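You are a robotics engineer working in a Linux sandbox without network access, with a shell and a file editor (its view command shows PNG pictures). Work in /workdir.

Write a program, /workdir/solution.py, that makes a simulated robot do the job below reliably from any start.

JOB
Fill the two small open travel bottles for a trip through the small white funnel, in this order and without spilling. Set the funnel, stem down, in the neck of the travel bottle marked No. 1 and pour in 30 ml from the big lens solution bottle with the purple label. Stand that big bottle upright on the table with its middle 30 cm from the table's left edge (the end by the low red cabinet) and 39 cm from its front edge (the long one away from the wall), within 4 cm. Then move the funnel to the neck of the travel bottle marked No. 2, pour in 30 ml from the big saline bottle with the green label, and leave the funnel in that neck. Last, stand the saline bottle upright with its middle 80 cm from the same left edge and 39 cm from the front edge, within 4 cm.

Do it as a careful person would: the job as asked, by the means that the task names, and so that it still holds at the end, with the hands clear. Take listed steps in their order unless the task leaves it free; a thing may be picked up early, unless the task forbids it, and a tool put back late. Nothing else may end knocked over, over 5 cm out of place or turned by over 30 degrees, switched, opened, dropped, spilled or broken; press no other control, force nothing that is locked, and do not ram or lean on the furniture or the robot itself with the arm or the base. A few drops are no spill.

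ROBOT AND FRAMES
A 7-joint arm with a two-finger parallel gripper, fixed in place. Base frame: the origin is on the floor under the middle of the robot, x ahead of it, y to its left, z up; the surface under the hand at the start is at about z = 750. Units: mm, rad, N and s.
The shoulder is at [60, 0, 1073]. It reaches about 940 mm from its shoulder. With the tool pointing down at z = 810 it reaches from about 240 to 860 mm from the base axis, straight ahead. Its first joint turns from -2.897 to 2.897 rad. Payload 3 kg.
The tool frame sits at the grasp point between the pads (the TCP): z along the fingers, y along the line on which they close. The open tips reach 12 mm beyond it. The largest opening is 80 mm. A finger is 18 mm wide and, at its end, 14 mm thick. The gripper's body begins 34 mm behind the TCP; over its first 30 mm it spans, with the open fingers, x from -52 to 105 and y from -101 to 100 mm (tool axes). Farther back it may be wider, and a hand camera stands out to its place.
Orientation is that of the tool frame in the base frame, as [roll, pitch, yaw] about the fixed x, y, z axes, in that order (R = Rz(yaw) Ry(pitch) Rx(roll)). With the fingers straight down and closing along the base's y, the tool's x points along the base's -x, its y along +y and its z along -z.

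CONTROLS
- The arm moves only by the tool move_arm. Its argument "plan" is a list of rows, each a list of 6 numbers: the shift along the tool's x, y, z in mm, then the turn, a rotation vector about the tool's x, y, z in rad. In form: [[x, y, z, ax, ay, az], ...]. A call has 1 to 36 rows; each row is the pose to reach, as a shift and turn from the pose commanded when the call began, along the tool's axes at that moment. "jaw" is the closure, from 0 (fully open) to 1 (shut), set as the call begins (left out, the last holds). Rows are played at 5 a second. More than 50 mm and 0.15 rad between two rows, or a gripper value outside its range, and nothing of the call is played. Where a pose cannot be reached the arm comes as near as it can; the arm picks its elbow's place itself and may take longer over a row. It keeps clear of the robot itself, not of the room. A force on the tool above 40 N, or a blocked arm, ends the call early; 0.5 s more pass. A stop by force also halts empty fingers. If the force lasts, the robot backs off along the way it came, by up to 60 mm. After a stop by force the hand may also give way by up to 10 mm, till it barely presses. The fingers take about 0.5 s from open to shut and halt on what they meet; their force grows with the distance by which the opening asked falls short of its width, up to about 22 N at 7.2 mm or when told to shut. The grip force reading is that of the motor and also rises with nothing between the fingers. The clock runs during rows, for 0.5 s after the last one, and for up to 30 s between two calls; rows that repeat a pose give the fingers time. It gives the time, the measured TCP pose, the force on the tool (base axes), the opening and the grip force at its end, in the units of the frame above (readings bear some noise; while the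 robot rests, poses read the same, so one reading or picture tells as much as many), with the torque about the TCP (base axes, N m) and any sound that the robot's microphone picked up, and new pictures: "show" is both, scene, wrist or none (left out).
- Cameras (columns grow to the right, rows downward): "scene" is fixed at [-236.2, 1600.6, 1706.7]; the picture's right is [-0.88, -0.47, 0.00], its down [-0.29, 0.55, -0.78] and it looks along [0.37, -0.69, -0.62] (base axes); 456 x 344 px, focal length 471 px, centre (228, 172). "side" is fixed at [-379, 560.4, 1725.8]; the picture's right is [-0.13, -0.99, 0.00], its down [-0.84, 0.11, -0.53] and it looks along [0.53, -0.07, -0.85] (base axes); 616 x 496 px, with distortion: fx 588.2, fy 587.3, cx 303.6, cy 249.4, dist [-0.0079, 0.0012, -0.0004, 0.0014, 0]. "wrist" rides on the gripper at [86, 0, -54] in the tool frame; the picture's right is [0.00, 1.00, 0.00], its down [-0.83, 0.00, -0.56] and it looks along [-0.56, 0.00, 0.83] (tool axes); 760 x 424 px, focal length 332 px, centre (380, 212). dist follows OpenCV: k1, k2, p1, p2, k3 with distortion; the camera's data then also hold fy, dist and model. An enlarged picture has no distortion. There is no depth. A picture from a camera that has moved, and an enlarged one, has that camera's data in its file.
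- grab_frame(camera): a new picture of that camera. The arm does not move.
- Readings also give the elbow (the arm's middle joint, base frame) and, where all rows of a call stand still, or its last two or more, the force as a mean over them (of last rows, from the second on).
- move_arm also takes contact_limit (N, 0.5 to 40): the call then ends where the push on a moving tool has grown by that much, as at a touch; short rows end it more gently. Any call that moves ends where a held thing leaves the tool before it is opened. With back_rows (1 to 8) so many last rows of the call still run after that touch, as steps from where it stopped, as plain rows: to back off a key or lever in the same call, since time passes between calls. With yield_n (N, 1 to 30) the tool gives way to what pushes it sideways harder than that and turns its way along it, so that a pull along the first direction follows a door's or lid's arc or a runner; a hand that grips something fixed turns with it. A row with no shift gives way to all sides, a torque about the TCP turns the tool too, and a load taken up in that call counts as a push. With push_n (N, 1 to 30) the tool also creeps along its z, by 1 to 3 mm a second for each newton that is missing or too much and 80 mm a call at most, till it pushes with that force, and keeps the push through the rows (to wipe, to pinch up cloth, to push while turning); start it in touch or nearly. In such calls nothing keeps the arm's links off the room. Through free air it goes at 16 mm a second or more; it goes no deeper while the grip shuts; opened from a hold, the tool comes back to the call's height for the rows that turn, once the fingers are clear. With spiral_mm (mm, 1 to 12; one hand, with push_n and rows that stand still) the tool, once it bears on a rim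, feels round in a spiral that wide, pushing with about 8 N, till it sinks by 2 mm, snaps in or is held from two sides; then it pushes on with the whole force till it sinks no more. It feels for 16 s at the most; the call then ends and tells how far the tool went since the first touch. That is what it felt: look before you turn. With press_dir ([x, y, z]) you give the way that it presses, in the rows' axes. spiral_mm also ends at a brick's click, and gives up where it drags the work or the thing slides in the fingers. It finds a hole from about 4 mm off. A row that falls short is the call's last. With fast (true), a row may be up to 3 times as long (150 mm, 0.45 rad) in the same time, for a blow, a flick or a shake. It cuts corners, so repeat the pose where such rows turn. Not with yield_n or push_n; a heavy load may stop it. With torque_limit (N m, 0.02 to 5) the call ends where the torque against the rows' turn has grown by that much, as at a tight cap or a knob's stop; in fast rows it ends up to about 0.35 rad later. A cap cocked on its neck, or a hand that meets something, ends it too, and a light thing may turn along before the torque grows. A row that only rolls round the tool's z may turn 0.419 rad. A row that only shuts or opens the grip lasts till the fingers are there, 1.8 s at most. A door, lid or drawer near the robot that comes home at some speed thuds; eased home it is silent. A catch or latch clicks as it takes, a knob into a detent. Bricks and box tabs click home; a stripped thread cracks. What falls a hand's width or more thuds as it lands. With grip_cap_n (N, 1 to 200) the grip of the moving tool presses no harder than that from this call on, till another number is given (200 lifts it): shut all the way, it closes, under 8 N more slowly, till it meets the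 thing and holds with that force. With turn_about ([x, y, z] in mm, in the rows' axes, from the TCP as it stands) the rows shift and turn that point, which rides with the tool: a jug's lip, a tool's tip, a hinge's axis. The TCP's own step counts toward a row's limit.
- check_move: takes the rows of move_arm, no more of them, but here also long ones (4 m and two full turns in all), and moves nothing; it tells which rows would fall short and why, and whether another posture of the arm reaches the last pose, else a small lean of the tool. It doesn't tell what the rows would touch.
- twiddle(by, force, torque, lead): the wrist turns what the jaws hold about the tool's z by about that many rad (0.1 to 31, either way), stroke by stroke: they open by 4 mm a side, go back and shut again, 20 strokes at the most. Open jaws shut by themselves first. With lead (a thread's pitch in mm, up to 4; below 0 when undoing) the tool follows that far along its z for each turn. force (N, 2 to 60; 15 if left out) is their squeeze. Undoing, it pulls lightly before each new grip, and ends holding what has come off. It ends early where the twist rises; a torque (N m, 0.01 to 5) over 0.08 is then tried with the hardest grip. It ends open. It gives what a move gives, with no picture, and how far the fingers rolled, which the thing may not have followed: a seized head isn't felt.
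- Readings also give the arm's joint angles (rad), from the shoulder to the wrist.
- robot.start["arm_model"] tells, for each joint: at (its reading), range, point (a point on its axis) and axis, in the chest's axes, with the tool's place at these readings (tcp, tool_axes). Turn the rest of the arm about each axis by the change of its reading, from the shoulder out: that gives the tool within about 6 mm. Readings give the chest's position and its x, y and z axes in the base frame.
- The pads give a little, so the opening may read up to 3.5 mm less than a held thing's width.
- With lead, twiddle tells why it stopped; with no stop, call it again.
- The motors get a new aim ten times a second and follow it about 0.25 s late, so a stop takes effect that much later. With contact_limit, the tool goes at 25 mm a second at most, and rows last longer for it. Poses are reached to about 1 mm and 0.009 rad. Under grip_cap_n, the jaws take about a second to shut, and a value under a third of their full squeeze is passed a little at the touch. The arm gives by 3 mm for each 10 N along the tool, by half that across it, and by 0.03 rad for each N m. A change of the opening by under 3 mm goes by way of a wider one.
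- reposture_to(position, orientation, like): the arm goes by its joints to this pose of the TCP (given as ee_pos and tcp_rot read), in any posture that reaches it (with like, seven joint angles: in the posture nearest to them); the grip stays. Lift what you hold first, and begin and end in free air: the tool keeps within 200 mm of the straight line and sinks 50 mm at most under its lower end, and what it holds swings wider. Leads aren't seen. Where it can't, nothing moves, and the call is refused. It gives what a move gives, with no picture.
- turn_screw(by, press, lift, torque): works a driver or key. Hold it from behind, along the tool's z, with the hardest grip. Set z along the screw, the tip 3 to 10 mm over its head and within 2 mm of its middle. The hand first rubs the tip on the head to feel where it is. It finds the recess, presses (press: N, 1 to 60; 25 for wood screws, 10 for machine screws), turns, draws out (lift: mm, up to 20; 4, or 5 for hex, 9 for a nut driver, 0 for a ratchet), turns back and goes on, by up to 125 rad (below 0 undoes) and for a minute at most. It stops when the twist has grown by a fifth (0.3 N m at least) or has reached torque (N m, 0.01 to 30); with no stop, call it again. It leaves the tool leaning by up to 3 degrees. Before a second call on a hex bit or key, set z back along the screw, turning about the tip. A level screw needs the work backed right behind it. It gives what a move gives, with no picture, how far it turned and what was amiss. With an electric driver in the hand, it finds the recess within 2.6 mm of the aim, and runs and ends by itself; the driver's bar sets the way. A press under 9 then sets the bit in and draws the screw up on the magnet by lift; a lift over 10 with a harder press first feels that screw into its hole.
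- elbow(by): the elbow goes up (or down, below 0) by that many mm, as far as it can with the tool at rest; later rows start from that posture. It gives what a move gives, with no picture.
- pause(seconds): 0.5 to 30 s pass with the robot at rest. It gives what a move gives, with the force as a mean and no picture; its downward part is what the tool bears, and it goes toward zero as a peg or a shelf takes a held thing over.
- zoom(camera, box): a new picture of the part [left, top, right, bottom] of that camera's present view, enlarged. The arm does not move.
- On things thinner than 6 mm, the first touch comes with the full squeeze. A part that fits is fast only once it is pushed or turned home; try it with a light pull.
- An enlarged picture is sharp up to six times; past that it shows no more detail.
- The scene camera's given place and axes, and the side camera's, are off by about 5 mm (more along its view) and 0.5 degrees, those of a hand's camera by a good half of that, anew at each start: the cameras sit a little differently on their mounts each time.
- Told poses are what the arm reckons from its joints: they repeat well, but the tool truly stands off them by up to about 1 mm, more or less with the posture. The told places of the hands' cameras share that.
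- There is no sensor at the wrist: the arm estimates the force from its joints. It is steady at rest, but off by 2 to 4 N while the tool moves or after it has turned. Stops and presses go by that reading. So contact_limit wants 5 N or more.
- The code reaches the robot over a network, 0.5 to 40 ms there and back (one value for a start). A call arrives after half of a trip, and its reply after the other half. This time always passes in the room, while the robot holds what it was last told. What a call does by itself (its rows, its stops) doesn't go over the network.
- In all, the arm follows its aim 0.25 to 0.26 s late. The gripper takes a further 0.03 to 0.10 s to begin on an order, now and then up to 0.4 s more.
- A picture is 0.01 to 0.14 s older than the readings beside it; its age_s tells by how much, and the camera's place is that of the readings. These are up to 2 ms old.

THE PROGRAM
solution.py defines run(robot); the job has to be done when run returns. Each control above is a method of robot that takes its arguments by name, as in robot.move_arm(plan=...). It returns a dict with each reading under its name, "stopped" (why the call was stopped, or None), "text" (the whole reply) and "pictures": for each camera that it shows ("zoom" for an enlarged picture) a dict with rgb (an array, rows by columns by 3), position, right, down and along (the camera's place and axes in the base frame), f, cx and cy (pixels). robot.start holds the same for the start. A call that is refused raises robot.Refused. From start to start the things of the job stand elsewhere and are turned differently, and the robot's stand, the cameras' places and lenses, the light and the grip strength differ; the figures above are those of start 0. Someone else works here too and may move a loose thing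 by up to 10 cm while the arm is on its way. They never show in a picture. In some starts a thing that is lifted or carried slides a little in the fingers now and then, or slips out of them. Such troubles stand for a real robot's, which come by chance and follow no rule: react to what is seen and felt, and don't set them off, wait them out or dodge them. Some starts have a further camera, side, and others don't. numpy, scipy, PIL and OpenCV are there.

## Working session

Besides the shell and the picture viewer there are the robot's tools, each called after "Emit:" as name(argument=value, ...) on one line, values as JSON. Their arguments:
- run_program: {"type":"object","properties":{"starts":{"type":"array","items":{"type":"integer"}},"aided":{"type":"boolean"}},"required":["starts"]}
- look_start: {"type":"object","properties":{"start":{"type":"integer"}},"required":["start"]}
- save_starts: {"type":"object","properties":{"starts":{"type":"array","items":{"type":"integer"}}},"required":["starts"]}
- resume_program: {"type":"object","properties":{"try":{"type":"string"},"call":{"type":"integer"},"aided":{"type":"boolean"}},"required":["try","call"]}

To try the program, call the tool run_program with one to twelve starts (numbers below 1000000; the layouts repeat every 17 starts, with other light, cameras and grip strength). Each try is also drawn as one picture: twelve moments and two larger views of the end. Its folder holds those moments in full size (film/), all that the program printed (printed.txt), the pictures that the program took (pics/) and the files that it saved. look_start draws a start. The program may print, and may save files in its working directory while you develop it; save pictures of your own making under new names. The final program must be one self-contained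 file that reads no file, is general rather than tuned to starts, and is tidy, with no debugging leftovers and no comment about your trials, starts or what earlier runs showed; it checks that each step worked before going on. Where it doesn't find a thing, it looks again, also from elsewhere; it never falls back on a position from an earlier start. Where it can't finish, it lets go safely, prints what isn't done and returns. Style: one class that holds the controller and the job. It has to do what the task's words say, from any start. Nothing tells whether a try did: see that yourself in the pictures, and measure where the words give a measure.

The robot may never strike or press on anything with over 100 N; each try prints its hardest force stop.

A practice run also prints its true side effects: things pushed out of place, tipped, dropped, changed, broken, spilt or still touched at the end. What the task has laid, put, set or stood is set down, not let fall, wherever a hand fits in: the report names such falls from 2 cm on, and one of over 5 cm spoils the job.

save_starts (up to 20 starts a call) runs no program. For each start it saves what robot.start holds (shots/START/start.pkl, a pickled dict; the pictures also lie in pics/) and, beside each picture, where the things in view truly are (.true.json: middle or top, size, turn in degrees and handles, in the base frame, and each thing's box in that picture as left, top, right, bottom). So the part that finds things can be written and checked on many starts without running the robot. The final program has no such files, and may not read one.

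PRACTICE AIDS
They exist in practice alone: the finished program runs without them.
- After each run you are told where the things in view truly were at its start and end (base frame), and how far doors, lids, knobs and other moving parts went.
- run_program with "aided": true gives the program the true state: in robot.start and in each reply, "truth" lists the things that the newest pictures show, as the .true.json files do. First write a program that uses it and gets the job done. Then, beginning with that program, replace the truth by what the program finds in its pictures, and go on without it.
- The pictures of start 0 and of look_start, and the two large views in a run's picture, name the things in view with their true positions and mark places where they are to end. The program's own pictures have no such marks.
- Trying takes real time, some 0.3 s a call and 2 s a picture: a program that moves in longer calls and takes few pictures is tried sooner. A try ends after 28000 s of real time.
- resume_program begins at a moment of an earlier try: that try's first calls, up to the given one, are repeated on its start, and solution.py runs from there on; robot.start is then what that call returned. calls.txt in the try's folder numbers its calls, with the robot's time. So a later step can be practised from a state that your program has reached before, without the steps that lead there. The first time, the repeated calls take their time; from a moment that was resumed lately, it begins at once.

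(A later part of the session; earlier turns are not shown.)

```bash
cd /workdir; ls; ls dev; wc -l dev/core.py
```

```text
dev
pics
runs
shots
solution.py
start0
base.py
cal.py
core.py
data.py
dbg.py
digit.py
e1.py
e2.py
e3.py
e4.py
ed.py
fit.py
kin.py
kp.py
lay.py
mk.sh
mos.py
pic.py
res.sh
t_cal.py
t_det.py
t_fit.py
t_hand.py
t_lab.py
t_lev.py
t_plan.py
t_shape.py
t_surv.py
tab.py
x1.py
x2.py
x3.py
x4.py
x5.py
1054 dev/core.py
```

```bash
cd /workdir; sed -n 1,520p dev/core.py
```

```text
"""Fills two travel bottles through a funnel and stands the big bottles on their places.

Lengths are in mm, angles in rad, volumes in ml. Poses are 4 x 4 matrices in the base frame.
"""
import warnings
from itertools import combinations, product

import cv2
import numpy as np
from scipy.ndimage import gaussian_filter1d
from scipy.optimize import brentq, least_squares, minimize
from scipy.spatial.transform import Rotation

X, Y, UP = np.eye(3)


class BottleFiller:
    DOSE = 30.0
    # Big bottle, travel bottle, and the big bottle's place from the table's left and front edges.
    ORDERS = (("lens solution bottle", "travel bottle No. 1", (300, 390)),
              ("saline bottle", "travel bottle No. 2", (800, 390)))
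    KINDS = {"lens solution bottle": "big", "saline bottle": "big", "travel bottle No. 1": "small",
             "travel bottle No. 2": "small", "funnel": "funnel", "cup": "cup"}
    TABLE = (1340, 760)

    # Convex parts of each kind of thing, as (height, radius) along its axis; holes have a radius below 0.
    SHAPES = {
        "big": ([(0.3, 30.5), (3, 33.5), (113, 33.5), (119.5, 32), (125, 27.5), (130, 20), (133.3, 12.5)],
                [(133, 11.6), (153, 11.6), (157, 11)], [(140, 13.7), (141, 13.7)]),
        "small": ([(0.3, 15.9), (1.5, 16.8), (52.5, 16.8), (56, 15.7), (59.5, 12.7), (62.3, 9.3)],
                  [(62, 9.4), (79.5, 9.2)], [(64.2, 11.4), (65.2, 11.4)]),
        "funnel": ([(25, 5.8), (51, 25), (56, 25.3)], [(0, 5.1), (25, 5.8)]),
        "mouth": ([(0, 9.2)], [(0, -8.0)])}
    # Outline points for the search: (degrees round the axis from the camera, height, radius).
    MARKS = {
        "big": [(90, z, 33.5) for z in (10, 40, 70, 100, 113)]
        + [(90, 150, 11.6), (125, 116, 33), (145, 120, 31.5), (150, 157, 11), (15, 2, 33), (50, 2, 33)],
        "small": [(90, z, 16.8) for z in (10, 25, 40, 51)]
        + [(90, 70, 9.3), (90, 78, 9.2), (130, 53, 16.6), (135, 79.5, 9.2), (165, 79.5, 9.2),
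           (15, 1, 16.5), (50, 1, 16.5)],
        "funnel": [(a, 56, 25.3) for a in range(90, 180, 20)] + [(a, 51, 25) for a in range(10, 90, 20)]}
    # Upright cylinders that enclose each kind, as (radius, height).
    BULK = {"big": ((34, 126), (15, 158)), "small": ((17, 60), (12, 80)), "funnel": ((26, 56),),
            "cup": ((21, 42),)}
    # The sticker's right end and the strokes of the digits, round and down the bottle.
    FRAME = [(-9, -4.1), (0, -4.1), (0, 4.1), (-9, 4.1)]
    DIGITS = ([(-3.8, -0.5), (-2.7, -1.2), (-3.2, 2.1)],
              [(-4.5, -0.4), (-3.7, -1.1), (-2.8, -0.8), (-2.9, 0.2), (-4.7, 2), (-3.6, 1.8), (-2.6, 1.9)])
    # Views of the table: the point looked at (along, across), heading and dip in degrees, distance.
    OVERVIEWS = ((880, 270, 20, 60, 430), (600, 270, 0, 50, 430), (560, 250, 90, 75, 450),
                 (250, 200, 150, 58, 480), (560, 270, 185, 50, 430), (620, 280, 250, 80, 400))

    # Balls that enclose the fingers, the gripper's body, the camera and the wrist, in the tool frame.
    HAND = np.array(
        [(0, side * y, z, r) for side in (-1, 1) for y, z, r in ((47, 3, 10), (52, -12, 12), (62, -26, 14))]
        + [(x, y, z, 13) for x in (-39, -8, 22) for y in np.linspace(-89, 89, 7) for z in (-47, -90)]
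        + [(x, y, z, 13) for x in (60, 93) for y in (-12, 12) for z in (-50, -75)]
        + [(0, 0, z, 54) for z in (-125, -165, -207, -240)])

    FUNNEL_HEIGHT, SMALL_HEIGHT, BIG_HEIGHT = 56.0, 79.5, 157.0
    IN_CUP, IN_NECK = 4.0, 57.0
    GRIP_HEIGHT, GRIP_DEPTH, CARRY = 88.0, 5.0, 130.0
    BIG_BORE, SMALL_BORE, WALL, LIP = 32.7, 16.3, 0.8, 10.2
    WEIR = 0.006

    def __init__(self, robot):
        self.robot = robot
        model = robot.start["arm_model"]
        chest = np.array(robot.start["chest position"])
        self.zero, self.limits = np.array(model["at"]), np.array(model["range"])
        self.pivots = np.array(model["point"]) + chest
        self.axes = self.unit(np.array(model["axis"]))
        axes = Rotation.from_matrix(np.array(model["tool_axes"]).T).as_matrix()
        self.tool_at_zero = self.pose(np.array(model["tcp"]) + chest, axes)
        self.mount = np.zeros(6)
        self.table = None
        self.places = {}
        self.held = None
        self.in_hand = None
        self.note(robot.start)
        self.first_picture = robot.grab_frame(camera="wrist")["pictures"]["wrist"], self.tool

    # ---------------------------------------------------------------- geometry

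    @staticmethod
    def unit(v):
        return v / (np.linalg.norm(v, axis=-1, keepdims=True) + 1e-12)

    @staticmethod
    def pose(position, axes=np.eye(3)):
        position = np.asarray(position, float)
        out = np.zeros(np.broadcast_shapes(position.shape[:-1], axes.shape[:-2]) + (4, 4))
        out[..., :3, :3], out[..., :3, 3], out[..., 3, 3] = axes, position, 1
        return out

    @staticmethod
    def turn(axis, angle):
        vector = np.asarray(angle, float)[..., None] * axis
        return Rotation.from_rotvec(vector.reshape(-1, 3)).as_matrix().reshape(vector.shape + (3,))

    @staticmethod
    def turn_vector(axes):
        return Rotation.from_matrix(axes.reshape(-1, 3, 3)).as_rotvec().reshape(axes.shape[:-1])

    @staticmethod
    def apply(pose, point):
        return np.einsum("...ij,...j->...i", pose[..., :3, :3], point) + pose[..., :3, 3]

    def shifted(self, pose, by):
        return self.pose(pose[..., :3, 3] + by, pose[..., :3, :3])

    def between(self, start, end, shares):
        """Poses on the straight way from start to end; the shares form the first axis."""
        step = np.linalg.inv(start) @ end
        shares = shares.reshape((-1,) + (1,) * (step.ndim - 2))
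        return start @ self.pose(shares[..., None] * step[..., :3, 3],
                                 self.turn(self.turn_vector(step[..., :3, :3]), shares))

    def span(self, start, end):
        """The longest shift and the widest turn between poses."""
        step = np.linalg.inv(start) @ end
        return (np.linalg.norm(step[..., :3, 3], axis=-1).max(),
                np.linalg.norm(self.turn_vector(step[..., :3, :3]), axis=-1).max())

    def facing(self, heading, dip):
        """Tool axes with the fingers pointing along a heading, dip below level, camera on top."""
        return self.turn(UP, heading) @ self.turn(Y, dip) @ np.array([UP, -Y, X])

    def on_table(self, along, across):
        return self.apply(self.table, np.stack(np.broadcast_arrays(along, across, 0.0), -1))

    # ---------------------------------------------------------------- arm model

    def kinematics(self, q):
        """Tool poses, joint points and joint axes for rows of joint angles."""
        axes, shift = np.tile(np.eye(3), (len(q), 1, 1)), np.zeros((len(q), 3))
        points, directions = [], []
        for pivot, axis, angle in zip(self.pivots, self.axes, (q - self.zero).T):
            points.append(axes @ pivot + shift)
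            directions.append(axes @ axis)
            axes = axes @ self.turn(axis, angle)
            shift = points[-1] - axes @ pivot
        return self.pose(shift, axes) @ self.tool_at_zero, np.stack(points, 1), np.stack(directions, 1)

    def reach(self, q, goal, rounds, centring=0.0):
        """Joint angles that bring the tool to the goals, and what is left of the way."""
        middle, half = self.limits.mean(1), np.diff(self.limits)[:, 0] / 2
        for count in range(rounds):
            tool, points, axes = self.kinematics(q)
            error = np.c_[(goal[..., :3, 3] - tool[:, :3, 3]) / 300,
                          self.turn_vector(goal[..., :3, :3] @ tool[:, :3, :3].swapaxes(1, 2))]
            effect = np.concatenate([np.cross(axes, tool[:, None, :3, 3] - points) / 300, axes], 2)
            inverse = effect @ np.linalg.inv(effect.swapaxes(1, 2) @ effect + 1e-3 * np.eye(6))
            drift = -centring * (count < 0.7 * rounds) * ((q - middle) / half) ** 3
            step = drift + np.einsum("nij,nj->ni", inverse, error - np.einsum("nij,ni->nj", effect, drift))
            step /= np.maximum(1, np.abs(step).max(1, keepdims=True) / 0.4)
            q = np.clip(q + step, *self.limits.T)
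        return q, np.abs(error).max(1)

    def postures(self, goals):
        """Postures that reach the goals, and for each the index of its goal."""
        seeds = np.array([(-swivel, 0.2, swivel, 2, wrist, 1.4, roll) for swivel, wrist, roll in
                          product((-0.5, 0, 0.5), (-1.8, 0, 1.8), (-2.1, 0.5))])
        index = np.repeat(np.arange(len(goals)), len(seeds))
        offset = goals[index, :2, 3] - self.pivots[1, :2]
        q = np.tile(seeds, (len(goals), 1))
        q[:, 0] += np.arctan2(offset[:, 1], offset[:, 0])
        q, error = self.reach(q, goals[index], 30, centring=0.15)
        good = np.flatnonzero((error < 0.005) & (np.abs(q[:, 2]) < 1.3))
        good = good[np.unique(np.c_[index, np.round(q / 0.4)][good], axis=0, return_index=True)[1]]
        return q[good], index[good]

    def balls(self, q, load):
        """Centres and radii of balls that enclose the arm, the hand and the load."""
        tool, points, axes = self.kinematics(q)
        rigid = self.HAND if load is None else np.r_[self.HAND, load]
        elbow, wrist, wrist_axis = points[:, 3], points[:, 5], axes[:, 5]
        links = [elbow + share * (wrist - elbow) for share in (0.3, 0.6, 0.8, 1)]
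        links += [wrist + 55 * wrist_axis, wrist - 55 * wrist_axis]
        centres = np.concatenate([np.stack(links, 1), self.apply(tool[:, None], rigid[:, :3])], 1)
        return centres, np.r_[85, 85, 75, 62, 62, 62, rigid[:, 3]]

    def load_balls(self, name, in_hand):
        if name is None:
            return None
        if name == "funnel":
            balls = np.array([(0, 0, 6, 7), (0, 0, 22, 9), (0, 0, 46, 27)], float)
        else:
            balls = np.array([(0, 0, z, 34) for z in (34, 70, 105)] + [(0, 0, 146, 15)]
                             + [(24 * np.cos(a), 24 * np.sin(a), 10, 11) for a in np.arange(8) * np.pi / 4])
        return np.c_[self.apply(in_hand, balls[:, :3]), balls[:, 3]]

    def clearance(self, q, load=None, ignore=()):
        """The least distance from the arm and its load to the room."""
        centres, radii = self.balls(q, load)
        local = self.apply(np.linalg.inv(self.table), centres)
        floor = local[..., 2] - radii - 12
        back_strip = np.maximum(550 - local[..., 1], local[..., 2] - 250) - radii
        wall = self.TABLE[1] - local[..., 1] - radii
        own = len(radii) - (0 if load is None else len(load))
        gaps = [floor[:, :own].min(1), back_strip.min(1), wall.min(1)]
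        cylinders = [(self.pivots[1], 110, 80)]
        cylinders += [(place, *size) for name, place in self.places.items() if name not in ignore
                      for size in self.BULK[self.KINDS[name]]]
        for place, radius, height in cylinders:
            aside = np.hypot(centres[..., 0] - place[0], centres[..., 1] - place[1]) - radius
            above = centres[..., 2] - place[2] - height
            gaps.append((np.hypot(np.maximum(aside, 0), np.maximum(above, 0)) - radii).min(1))
        return np.min(gaps, 0)

    def strain(self, q):
        """A cost that grows near the ends of the joints' ranges."""
        margin = np.minimum(q - self.limits[:, 0], self.limits[:, 1] - q)
        return (np.maximum(0, 1 - margin / 0.6) ** 2).sum(1) + 100 * (margin.min(1) < 0.04)

    def rehearse(self, q, keys, load=None, ignore=()):
        """Follows straight ways through the key poses in the model; gives end postures and costs."""
        worst = np.zeros(len(q))
        for start, end in zip(keys, keys[1:]):
            length, angle = self.span(start, end)
            steps = int(max(length / 35, angle / 0.15)) + 1
            for goal in self.between(start, end, np.arange(1, steps + 1) / steps):
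                before = q
                q, error = self.reach(q, goal, 3)
                gap = self.clearance(q, load, ignore)
                cost = (self.strain(q) + 3 * np.maximum(0, 1 - gap / 35) ** 2 + 100 * (gap < 3)
                        + 100 * (error > 0.03) + 10 * np.maximum(0, np.abs(q - before).max(1) - 0.25))
                worst = np.maximum(worst, cost)
        return q, worst

    @staticmethod
    def best(cost, count, what):
        order = np.argsort(cost)[:count]
        order = order[cost[order] < 100]
        if not len(order):
            raise RuntimeError(f"there is no free way to {what}")
        return order

    # ---------------------------------------------------------------- motion

    def note(self, reply):
        self.reply = reply
        self.tool = self.pose(reply["ee_pos"], Rotation.from_euler("xyz", reply["tcp_rot"]).as_matrix())
        self.q = np.array(reply["joint angles"])

    def check(self, reply):
        self.note(reply)
        if reply["stopped"]:
            raise RuntimeError(f"the arm was stopped: {reply['stopped']}")

    def play(self, poses, **options):
        steps = np.linalg.inv(self.tool) @ np.array(poses)
        rows = np.c_[steps[:, :3, 3], self.turn_vector(steps[:, :3, :3])]
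        reply = self.robot.move_arm(plan=rows.tolist(), **options)
        (self.note if "contact_limit" in options else self.check)(reply)

    def move(self, *goals, speed=160, spin=0.5, **options):
        """Goes straight to each goal in turn, easing in and out."""
        for goal in goals:
            length, angle = self.span(self.tool, goal)
            rows = min(35, int(7.5 * max(length / speed, angle / spin)) + 2)
            shares = np.r_[np.arange(1, rows + 1) / rows, 1]
            self.play(self.between(self.tool, goal, shares ** 2 * (3 - 2 * shares)), **options)
            if not self.reply["stopped"] and self.span(self.tool, goal)[0] > 15:
                raise RuntimeError("the arm fell short of a pose")

    def nudge(self, *shifts, **options):
        """Shifts the commanded pose by each vector in turn, resting at the end."""
        way = np.cumsum(np.repeat(shifts, 4, 0) / 4, 0)
        self.play(self.shifted(self.tool, np.r_[way, way[-1:]]), **options)

    def grip(self, gap, force=200):
        self.play([self.tool] * 5, jaw=1 - gap / 80, grip_cap_n=force)

    def lowest(self, q):
        centres, radii = self.balls(q, self.load_balls(self.held, self.in_hand))
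        return (centres[..., 2] - radii).min(1) - self.table[2, 3]

    def travel(self, goal, posture):
        """Goes to a pose in a posture: straight if that works, else by the joints above all things."""
        load = self.load_balls(self.held, self.in_hand)
        end, cost = self.rehearse(self.q[None], [self.tool, goal], load)
        if cost[0] < 2 and np.abs(end - posture).max() < 0.7:
            return self.move(goal, speed=240, spin=0.7)
        for height in np.arange(0, 301, 50) + self.BIG_HEIGHT + 60:
            ends = np.array([self.q, posture])
            lifts = np.maximum(0, height - self.lowest(ends))[:, None] * UP
            tops = self.shifted(np.array([self.tool, goal]), lifts)
            ends, error = self.reach(ends, tops, 12)
            if error.max() < 0.01 and self.clearance(np.linspace(*ends, 24), load).min() > 50:
                break
        else:
            raise RuntimeError("there is no free way for the arm")
        if lifts[0].any():
            self.move(tops[0])
        self.reposture(ends[1])
        self.move(goal)

    def reposture(self, posture, splits=3):
        """Goes to a posture by the joints, in halves where the robot finds the way too long."""
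        goal, middle = self.kinematics(np.array([posture, (self.q + posture) / 2]))[0]
        bow = middle[:3, 3] - (goal + self.tool)[:3, 3] / 2
        if splits == 0 or (np.linalg.norm(bow) < 120 and bow[2] > -30):
            with warnings.catch_warnings(action="ignore"):
                angles = Rotation.from_matrix(goal[:3, :3]).as_euler("xyz")
            try:
                return self.check(self.robot.reposture_to(
                    position=goal[:3, 3].tolist(), orientation=angles.tolist(), like=posture.tolist()))
            except self.robot.Refused:
                if splits == 0:
                    raise RuntimeError("the arm cannot change its posture") from None
        self.reposture((self.q + posture) / 2, splits - 1)
        self.reposture(posture, splits - 1)

    # ---------------------------------------------------------------- cameras

    @staticmethod
    def project(view, points):
        offset = np.asarray(points, float) - view["position"]
        depth = offset @ view["along"]
        depth = np.where(depth > 1, depth, np.nan)
        return np.stack([view["cx"] + view["f"] * (offset @ view["right"]) / depth,
                         view["cy"] + view["f"] * (offset @ view["down"]) / depth], -1)

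    @staticmethod
    def cast(view, pixels, height):
        rays = ((pixels[..., :1] - view["cx"]) * view["right"]
                + (pixels[..., 1:] - view["cy"]) * view["down"]) / view["f"] + view["along"]
        return view["position"] + rays * (height - view["position"][2]) / rays[..., 2:]

    @staticmethod
    def lookup(image, pixels):
        """The image's values at rows of pixels; NaN outside it."""
        grid = np.atleast_3d(np.nan_to_num(pixels - 0.5, nan=-9).astype(np.float32))
        grid = grid.reshape(-1, pixels.shape[-2], 2)
        values = cv2.remap(image, grid, None, cv2.INTER_LINEAR, borderValue=(np.nan,) * 4)
        return values.reshape(pixels.shape[:-1] + image.shape[2:])

    @staticmethod
    def remount(view, mount):
        axes = np.c_[view["right"], view["down"], view["along"]]
        right, down, along = (axes @ Rotation.from_rotvec(mount[3:6]).as_matrix()).T
        return dict(view, position=view["position"] + axes @ mount[:3], right=right, down=down, along=along)

    @staticmethod
    def develop(picture):
        """Adds a smoothed picture, its blue share (clear and white things on wood) and a wood mask."""
        smooth = cv2.GaussianBlur(picture["rgb"].astype(np.float32), (0, 0), 0.6) + 1
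        red, green, blue = smooth.transpose(2, 0, 1)
        wood = (green > 0.35 * red) & (green < 0.78 * red) & (blue < 0.62 * green) & (red > 45)
        return dict(picture, smooth=smooth, blue=1.3 * blue / np.median(red), wood=wood.astype(np.float32))

    def snap(self):
        picture = self.robot.grab_frame(camera="wrist")["pictures"]["wrist"]
        return self.remount(self.develop(picture), self.mount)

    def wrist_view(self):
        """Where the wrist camera is now, without a new picture."""
        picture, tool = self.first_picture
        step = self.tool @ np.linalg.inv(tool)
        moved = {key: step[:3, :3] @ picture[key] for key in ("right", "down", "along")}
        return self.remount(dict(picture, position=self.apply(step, picture["position"]), **moved), self.mount)

    def close_up(self, point, radius):
        """An enlarged wrist picture of what lies within radius of a point; None if out of view."""
        view = self.wrist_view()
        size, centre = np.array(view["rgb"].shape[1::-1]), self.project(view, point)
        if not ((centre > 10) & (centre < size - 10)).all():
            return None
        half = radius * view["f"] / ((point - view["position"]) @ view["along"])
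        box = np.r_[np.maximum(centre - half, 0), np.minimum(centre + half, size)].astype(int)
        picture = self.robot.zoom(camera="wrist", box=box.tolist())["pictures"]["zoom"]
        return self.remount(self.develop(picture), self.mount)

    def aim(self, point, heading, dip, distance):
        """Points the wrist camera at a point from above; False if the arm cannot stand there."""
        view = self.wrist_view()
        camera = self.apply(np.linalg.inv(self.tool), view["position"])
        squint = np.arccos(view["along"] @ self.tool[:3, 2])
        axes = self.facing(heading + np.pi, np.pi - dip - squint)
        goal = self.pose(point - distance * self.facing(heading, dip)[:, 2] - axes @ camera, axes)
        q, _ = self.postures(goal[None])
        if not len(q):
            return False
        gap = self.clearance(q, self.load_balls(self.held, self.in_hand))
        cost = self.strain(q) + 100 * (gap < 20) + 0.1 * np.abs(q - self.q).sum(1) + np.abs(q[:, 4]) * 0.3
        if cost.min() >= 100:
            return False
        self.travel(goal, q[cost.argmin()])
        return True

    def heading(self, degrees):
        """A heading given from the table's length, in the base frame."""
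        return np.radians(degrees) + np.arctan2(self.table[1, 0], self.table[0, 0])

    # ---------------------------------------------------------------- the table

    def wood_share(self, views, points):
        """From +1 where all views show wood to -1 where none does; 0 where none sees the point."""
        votes = np.array([self.lookup(view["wood"], self.project(view, points)) for view in views])
        return np.nansum(2 * votes - 1, 0) / np.maximum(1, np.isfinite(votes).sum(0))

    def find_table(self, views, height=750.0, cell=10):
        """Lays the table's rectangle over the wood in the pictures, its front toward the robot."""
        ticks = np.arange(-2000, 2000, cell, dtype=float)
        share = self.wood_share(views, np.stack(np.broadcast_arrays(ticks, ticks[:, None], height), -1))
        length, width = (size // cell for size in self.TABLE)
        found = []
        for angle in np.radians(np.arange(360)):
            frame = self.pose(height * UP, self.turn(UP, angle)) @ self.pose(-1500 * X)
            warp = np.c_[frame[:2, :2], (frame[:2, 3] - ticks[0]) / cell]
            total = cv2.integral(cv2.warpAffine(share.astype(np.float32), warp, (3000 // cell, 1500 // cell),
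                                                flags=cv2.WARP_INVERSE_MAP | cv2.INTER_LINEAR))
            inside = (total[width:, length:] - total[:-width, length:]
                      - total[width:, :-length] + total[:-width, :-length])
            row, column = np.unravel_index(inside.argmax(), inside.shape)
            found.append((inside.max(), frame @ self.pose(((column - 0.5) * cell, (row - 0.5) * cell, 0))))
        self.table = max(found, key=lambda entry: entry[0])[1]

    def fit_edges(self, views):
        """Moves the table's frame onto its front and left edges; tells whether both were seen."""
        offsets = np.arange(-150, 150, 1.5)
        along, across = np.arange(60, 1280, 20.0), np.arange(60, 560, 15.0)
        edges = []
        for ticks, points in ((along, self.on_table(along[:, None], offsets)),
                              (across, self.on_table(offsets, across[:, None]))):
            share = self.wood_share(views, points)
            index = np.clip(np.cumsum(share, 1).argmin(1), 10, len(offsets) - 11)
            rows = np.arange(len(ticks))
            sharp = (share[rows, index - 8] < -0.5) & (share[rows, index + 8] > 0.5)
            edges.append((ticks[sharp], offsets[index[sharp]] + 0.75))
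        (along, front), (across, left) = edges
        if min(len(front), len(left)) < 6:
            return False
        du, dv, angle = least_squares(
            lambda x: np.r_[x[1] + x[2] * along - front, x[0] - x[2] * across - left],
            (np.median(left), np.median(front), 0), loss="soft_l1", x_scale=(1, 1, 0.002)).x
        self.table = self.table @ self.pose((du, dv, 0), self.turn(UP, angle))
        return True

    def grain_matches(self, views, height, reach, cell=1.5, half=20):
        """Pixel pairs at which two views show the same patch of wood grain, with their weights."""
        grid = self.on_table(np.arange(0, self.TABLE[0], cell), np.arange(0, self.TABLE[1], cell)[:, None])
        grid[..., 2] = height
        maps = []
        for view in views:
            pixels, smooth = self.project(view, grid), view["smooth"]
            bare = cv2.erode(view["wood"] * (smooth[..., 2] < 0.33 * smooth[..., 0]), np.ones((5, 5)))
            near = np.linalg.norm(grid - view["position"], axis=2) < 750
            seen = ((self.lookup(bare, pixels) > 0.99) & near).astype(np.float32)
            tone = np.log(view["rgb"][..., :2].astype(np.float32).sum(2) + 8)
            tone = np.nan_to_num(self.lookup(tone, pixels), nan=5)
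            mean = cv2.GaussianBlur(tone * seen, (0, 0), 5) / (cv2.GaussianBlur(seen, (0, 0), 5) + 1e-6)
            whole = cv2.erode(seen, np.ones((2 * half + 1,) * 2), borderValue=0) > 0
            maps.append(((cv2.GaussianBlur(tone, (0, 0), 0.9) - mean) * seen, whole, pixels))
        matches, wide, plane = [], half + reach, self.table[:3, :2].T
        for a, b in combinations(range(len(views)), 2):
            both, rows = (maps[a][1] & maps[b][1])[wide:-wide:30, wide:-wide:30], []
            for j, i in np.argwhere(both) * 30 + wide:
                score = cv2.matchTemplate(maps[b][0][j - wide:j + wide + 1, i - wide:i + wide + 1],
                                          maps[a][0][j - half:j + half + 1, i - half:i + half + 1],
                                          cv2.TM_CCOEFF_NORMED)
                row, column = np.unravel_index(score.argmax(), score.shape)
                if score.max() < 0.6 or min(row, column) == 0 or max(row, column) == 2 * reach:
                    continue
                peak = score[row - 1:row + 2, column - 1:column + 2]
                twist = (peak[0, 0] + peak[2, 2] - peak[0, 2] - peak[2, 0]) / 4
                bend = -np.array([[peak[1] @ (1, -2, 1), twist], [twist, peak[:, 1] @ (1, -2, 1)]])
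                if np.linalg.eigvalsh(bend)[0] < 1e-3:
                    continue
                slope = np.array([peak[1, 2] - peak[1, 0], peak[2, 1] - peak[0, 1]]) / 2
                shift = (np.array([column, row]) - reach + np.linalg.solve(bend, slope)) * cell
                rows.append((maps[a][2][j, i], self.project(views[b], grid[j, i] + shift @ plane),
                             np.linalg.cholesky(bend / np.trace(bend)).T @ plane))
            if rows:
                matches.append((a, b, *map(np.array, zip(*rows))))
        return matches

    def calibrate(self, views):
        """Finds how the wrist camera sits on its mount, and the table's height, from the wood grain."""
        def misfit(x):
            cameras, height = [self.remount(view, x) for view in views], self.table[2, 3] + x[6]
            gaps = [np.einsum("nij,nj->ni", weights, self.cast(cameras[a], first, height)
                              - self.cast(cameras[b], second, height)).ravel()
                    for a, b, first, second, weights in matches]
            return np.concatenate(gaps + [0.3 * x / (8, 8, 8, 0.02, 0.02, 0.02, 2)])

        x = np.zeros(7)
        for reach in (9, 3):
            matches = self.grain_matches([self.remount(view, x) for view in views],
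                                         self.table[2, 3] + x[6], reach)
            x = least_squares(misfit, x, loss="soft_l1", f_scale=0.3, x_scale=[1] * 3 + [0.003] * 3 + [1]).x
        self.mount = x[:6]
        self.table[2, 3] += x[6]
        return [self.remount(view, x) for view in views]

    def overview(self, veer=0):
        views = []
        for along, across, heading, dip, distance in self.OVERVIEWS:
            if self.aim(self.on_table(along, across), self.heading(heading + veer), np.radians(dip), distance):
                views.append(self.snap())
        return views

    # ---------------------------------------------------------------- finding things

    def presence(self, views, kind, points):
        """How well the views show the outline of an upright thing standing at each point."""
        total, count = 0, len(self.MARKS[kind])
        for view in views:
            toward = self.unit((view["position"] - points) * (1, 1, 0))
            aside = np.cross(UP, toward)
            for (degrees, height, radius), side in product(self.MARKS[kind], (1, -1)):
                out = np.cos(np.radians(degrees)) * toward + side * np.sin(np.radians(degrees)) * aside
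                inner, outer = (self.lookup(view["blue"], self.project(view, points + height * UP + r * out))
                                for r in (radius - 3, radius + 3))
                step = np.tanh((inner - outer) / (0.5 if kind == "funnel" else 0.15))
                total, count = total + np.nan_to_num(step), count + np.isfinite(step)
        return total / count

    def search(self, views, kind, points, count, avoid=()):
```

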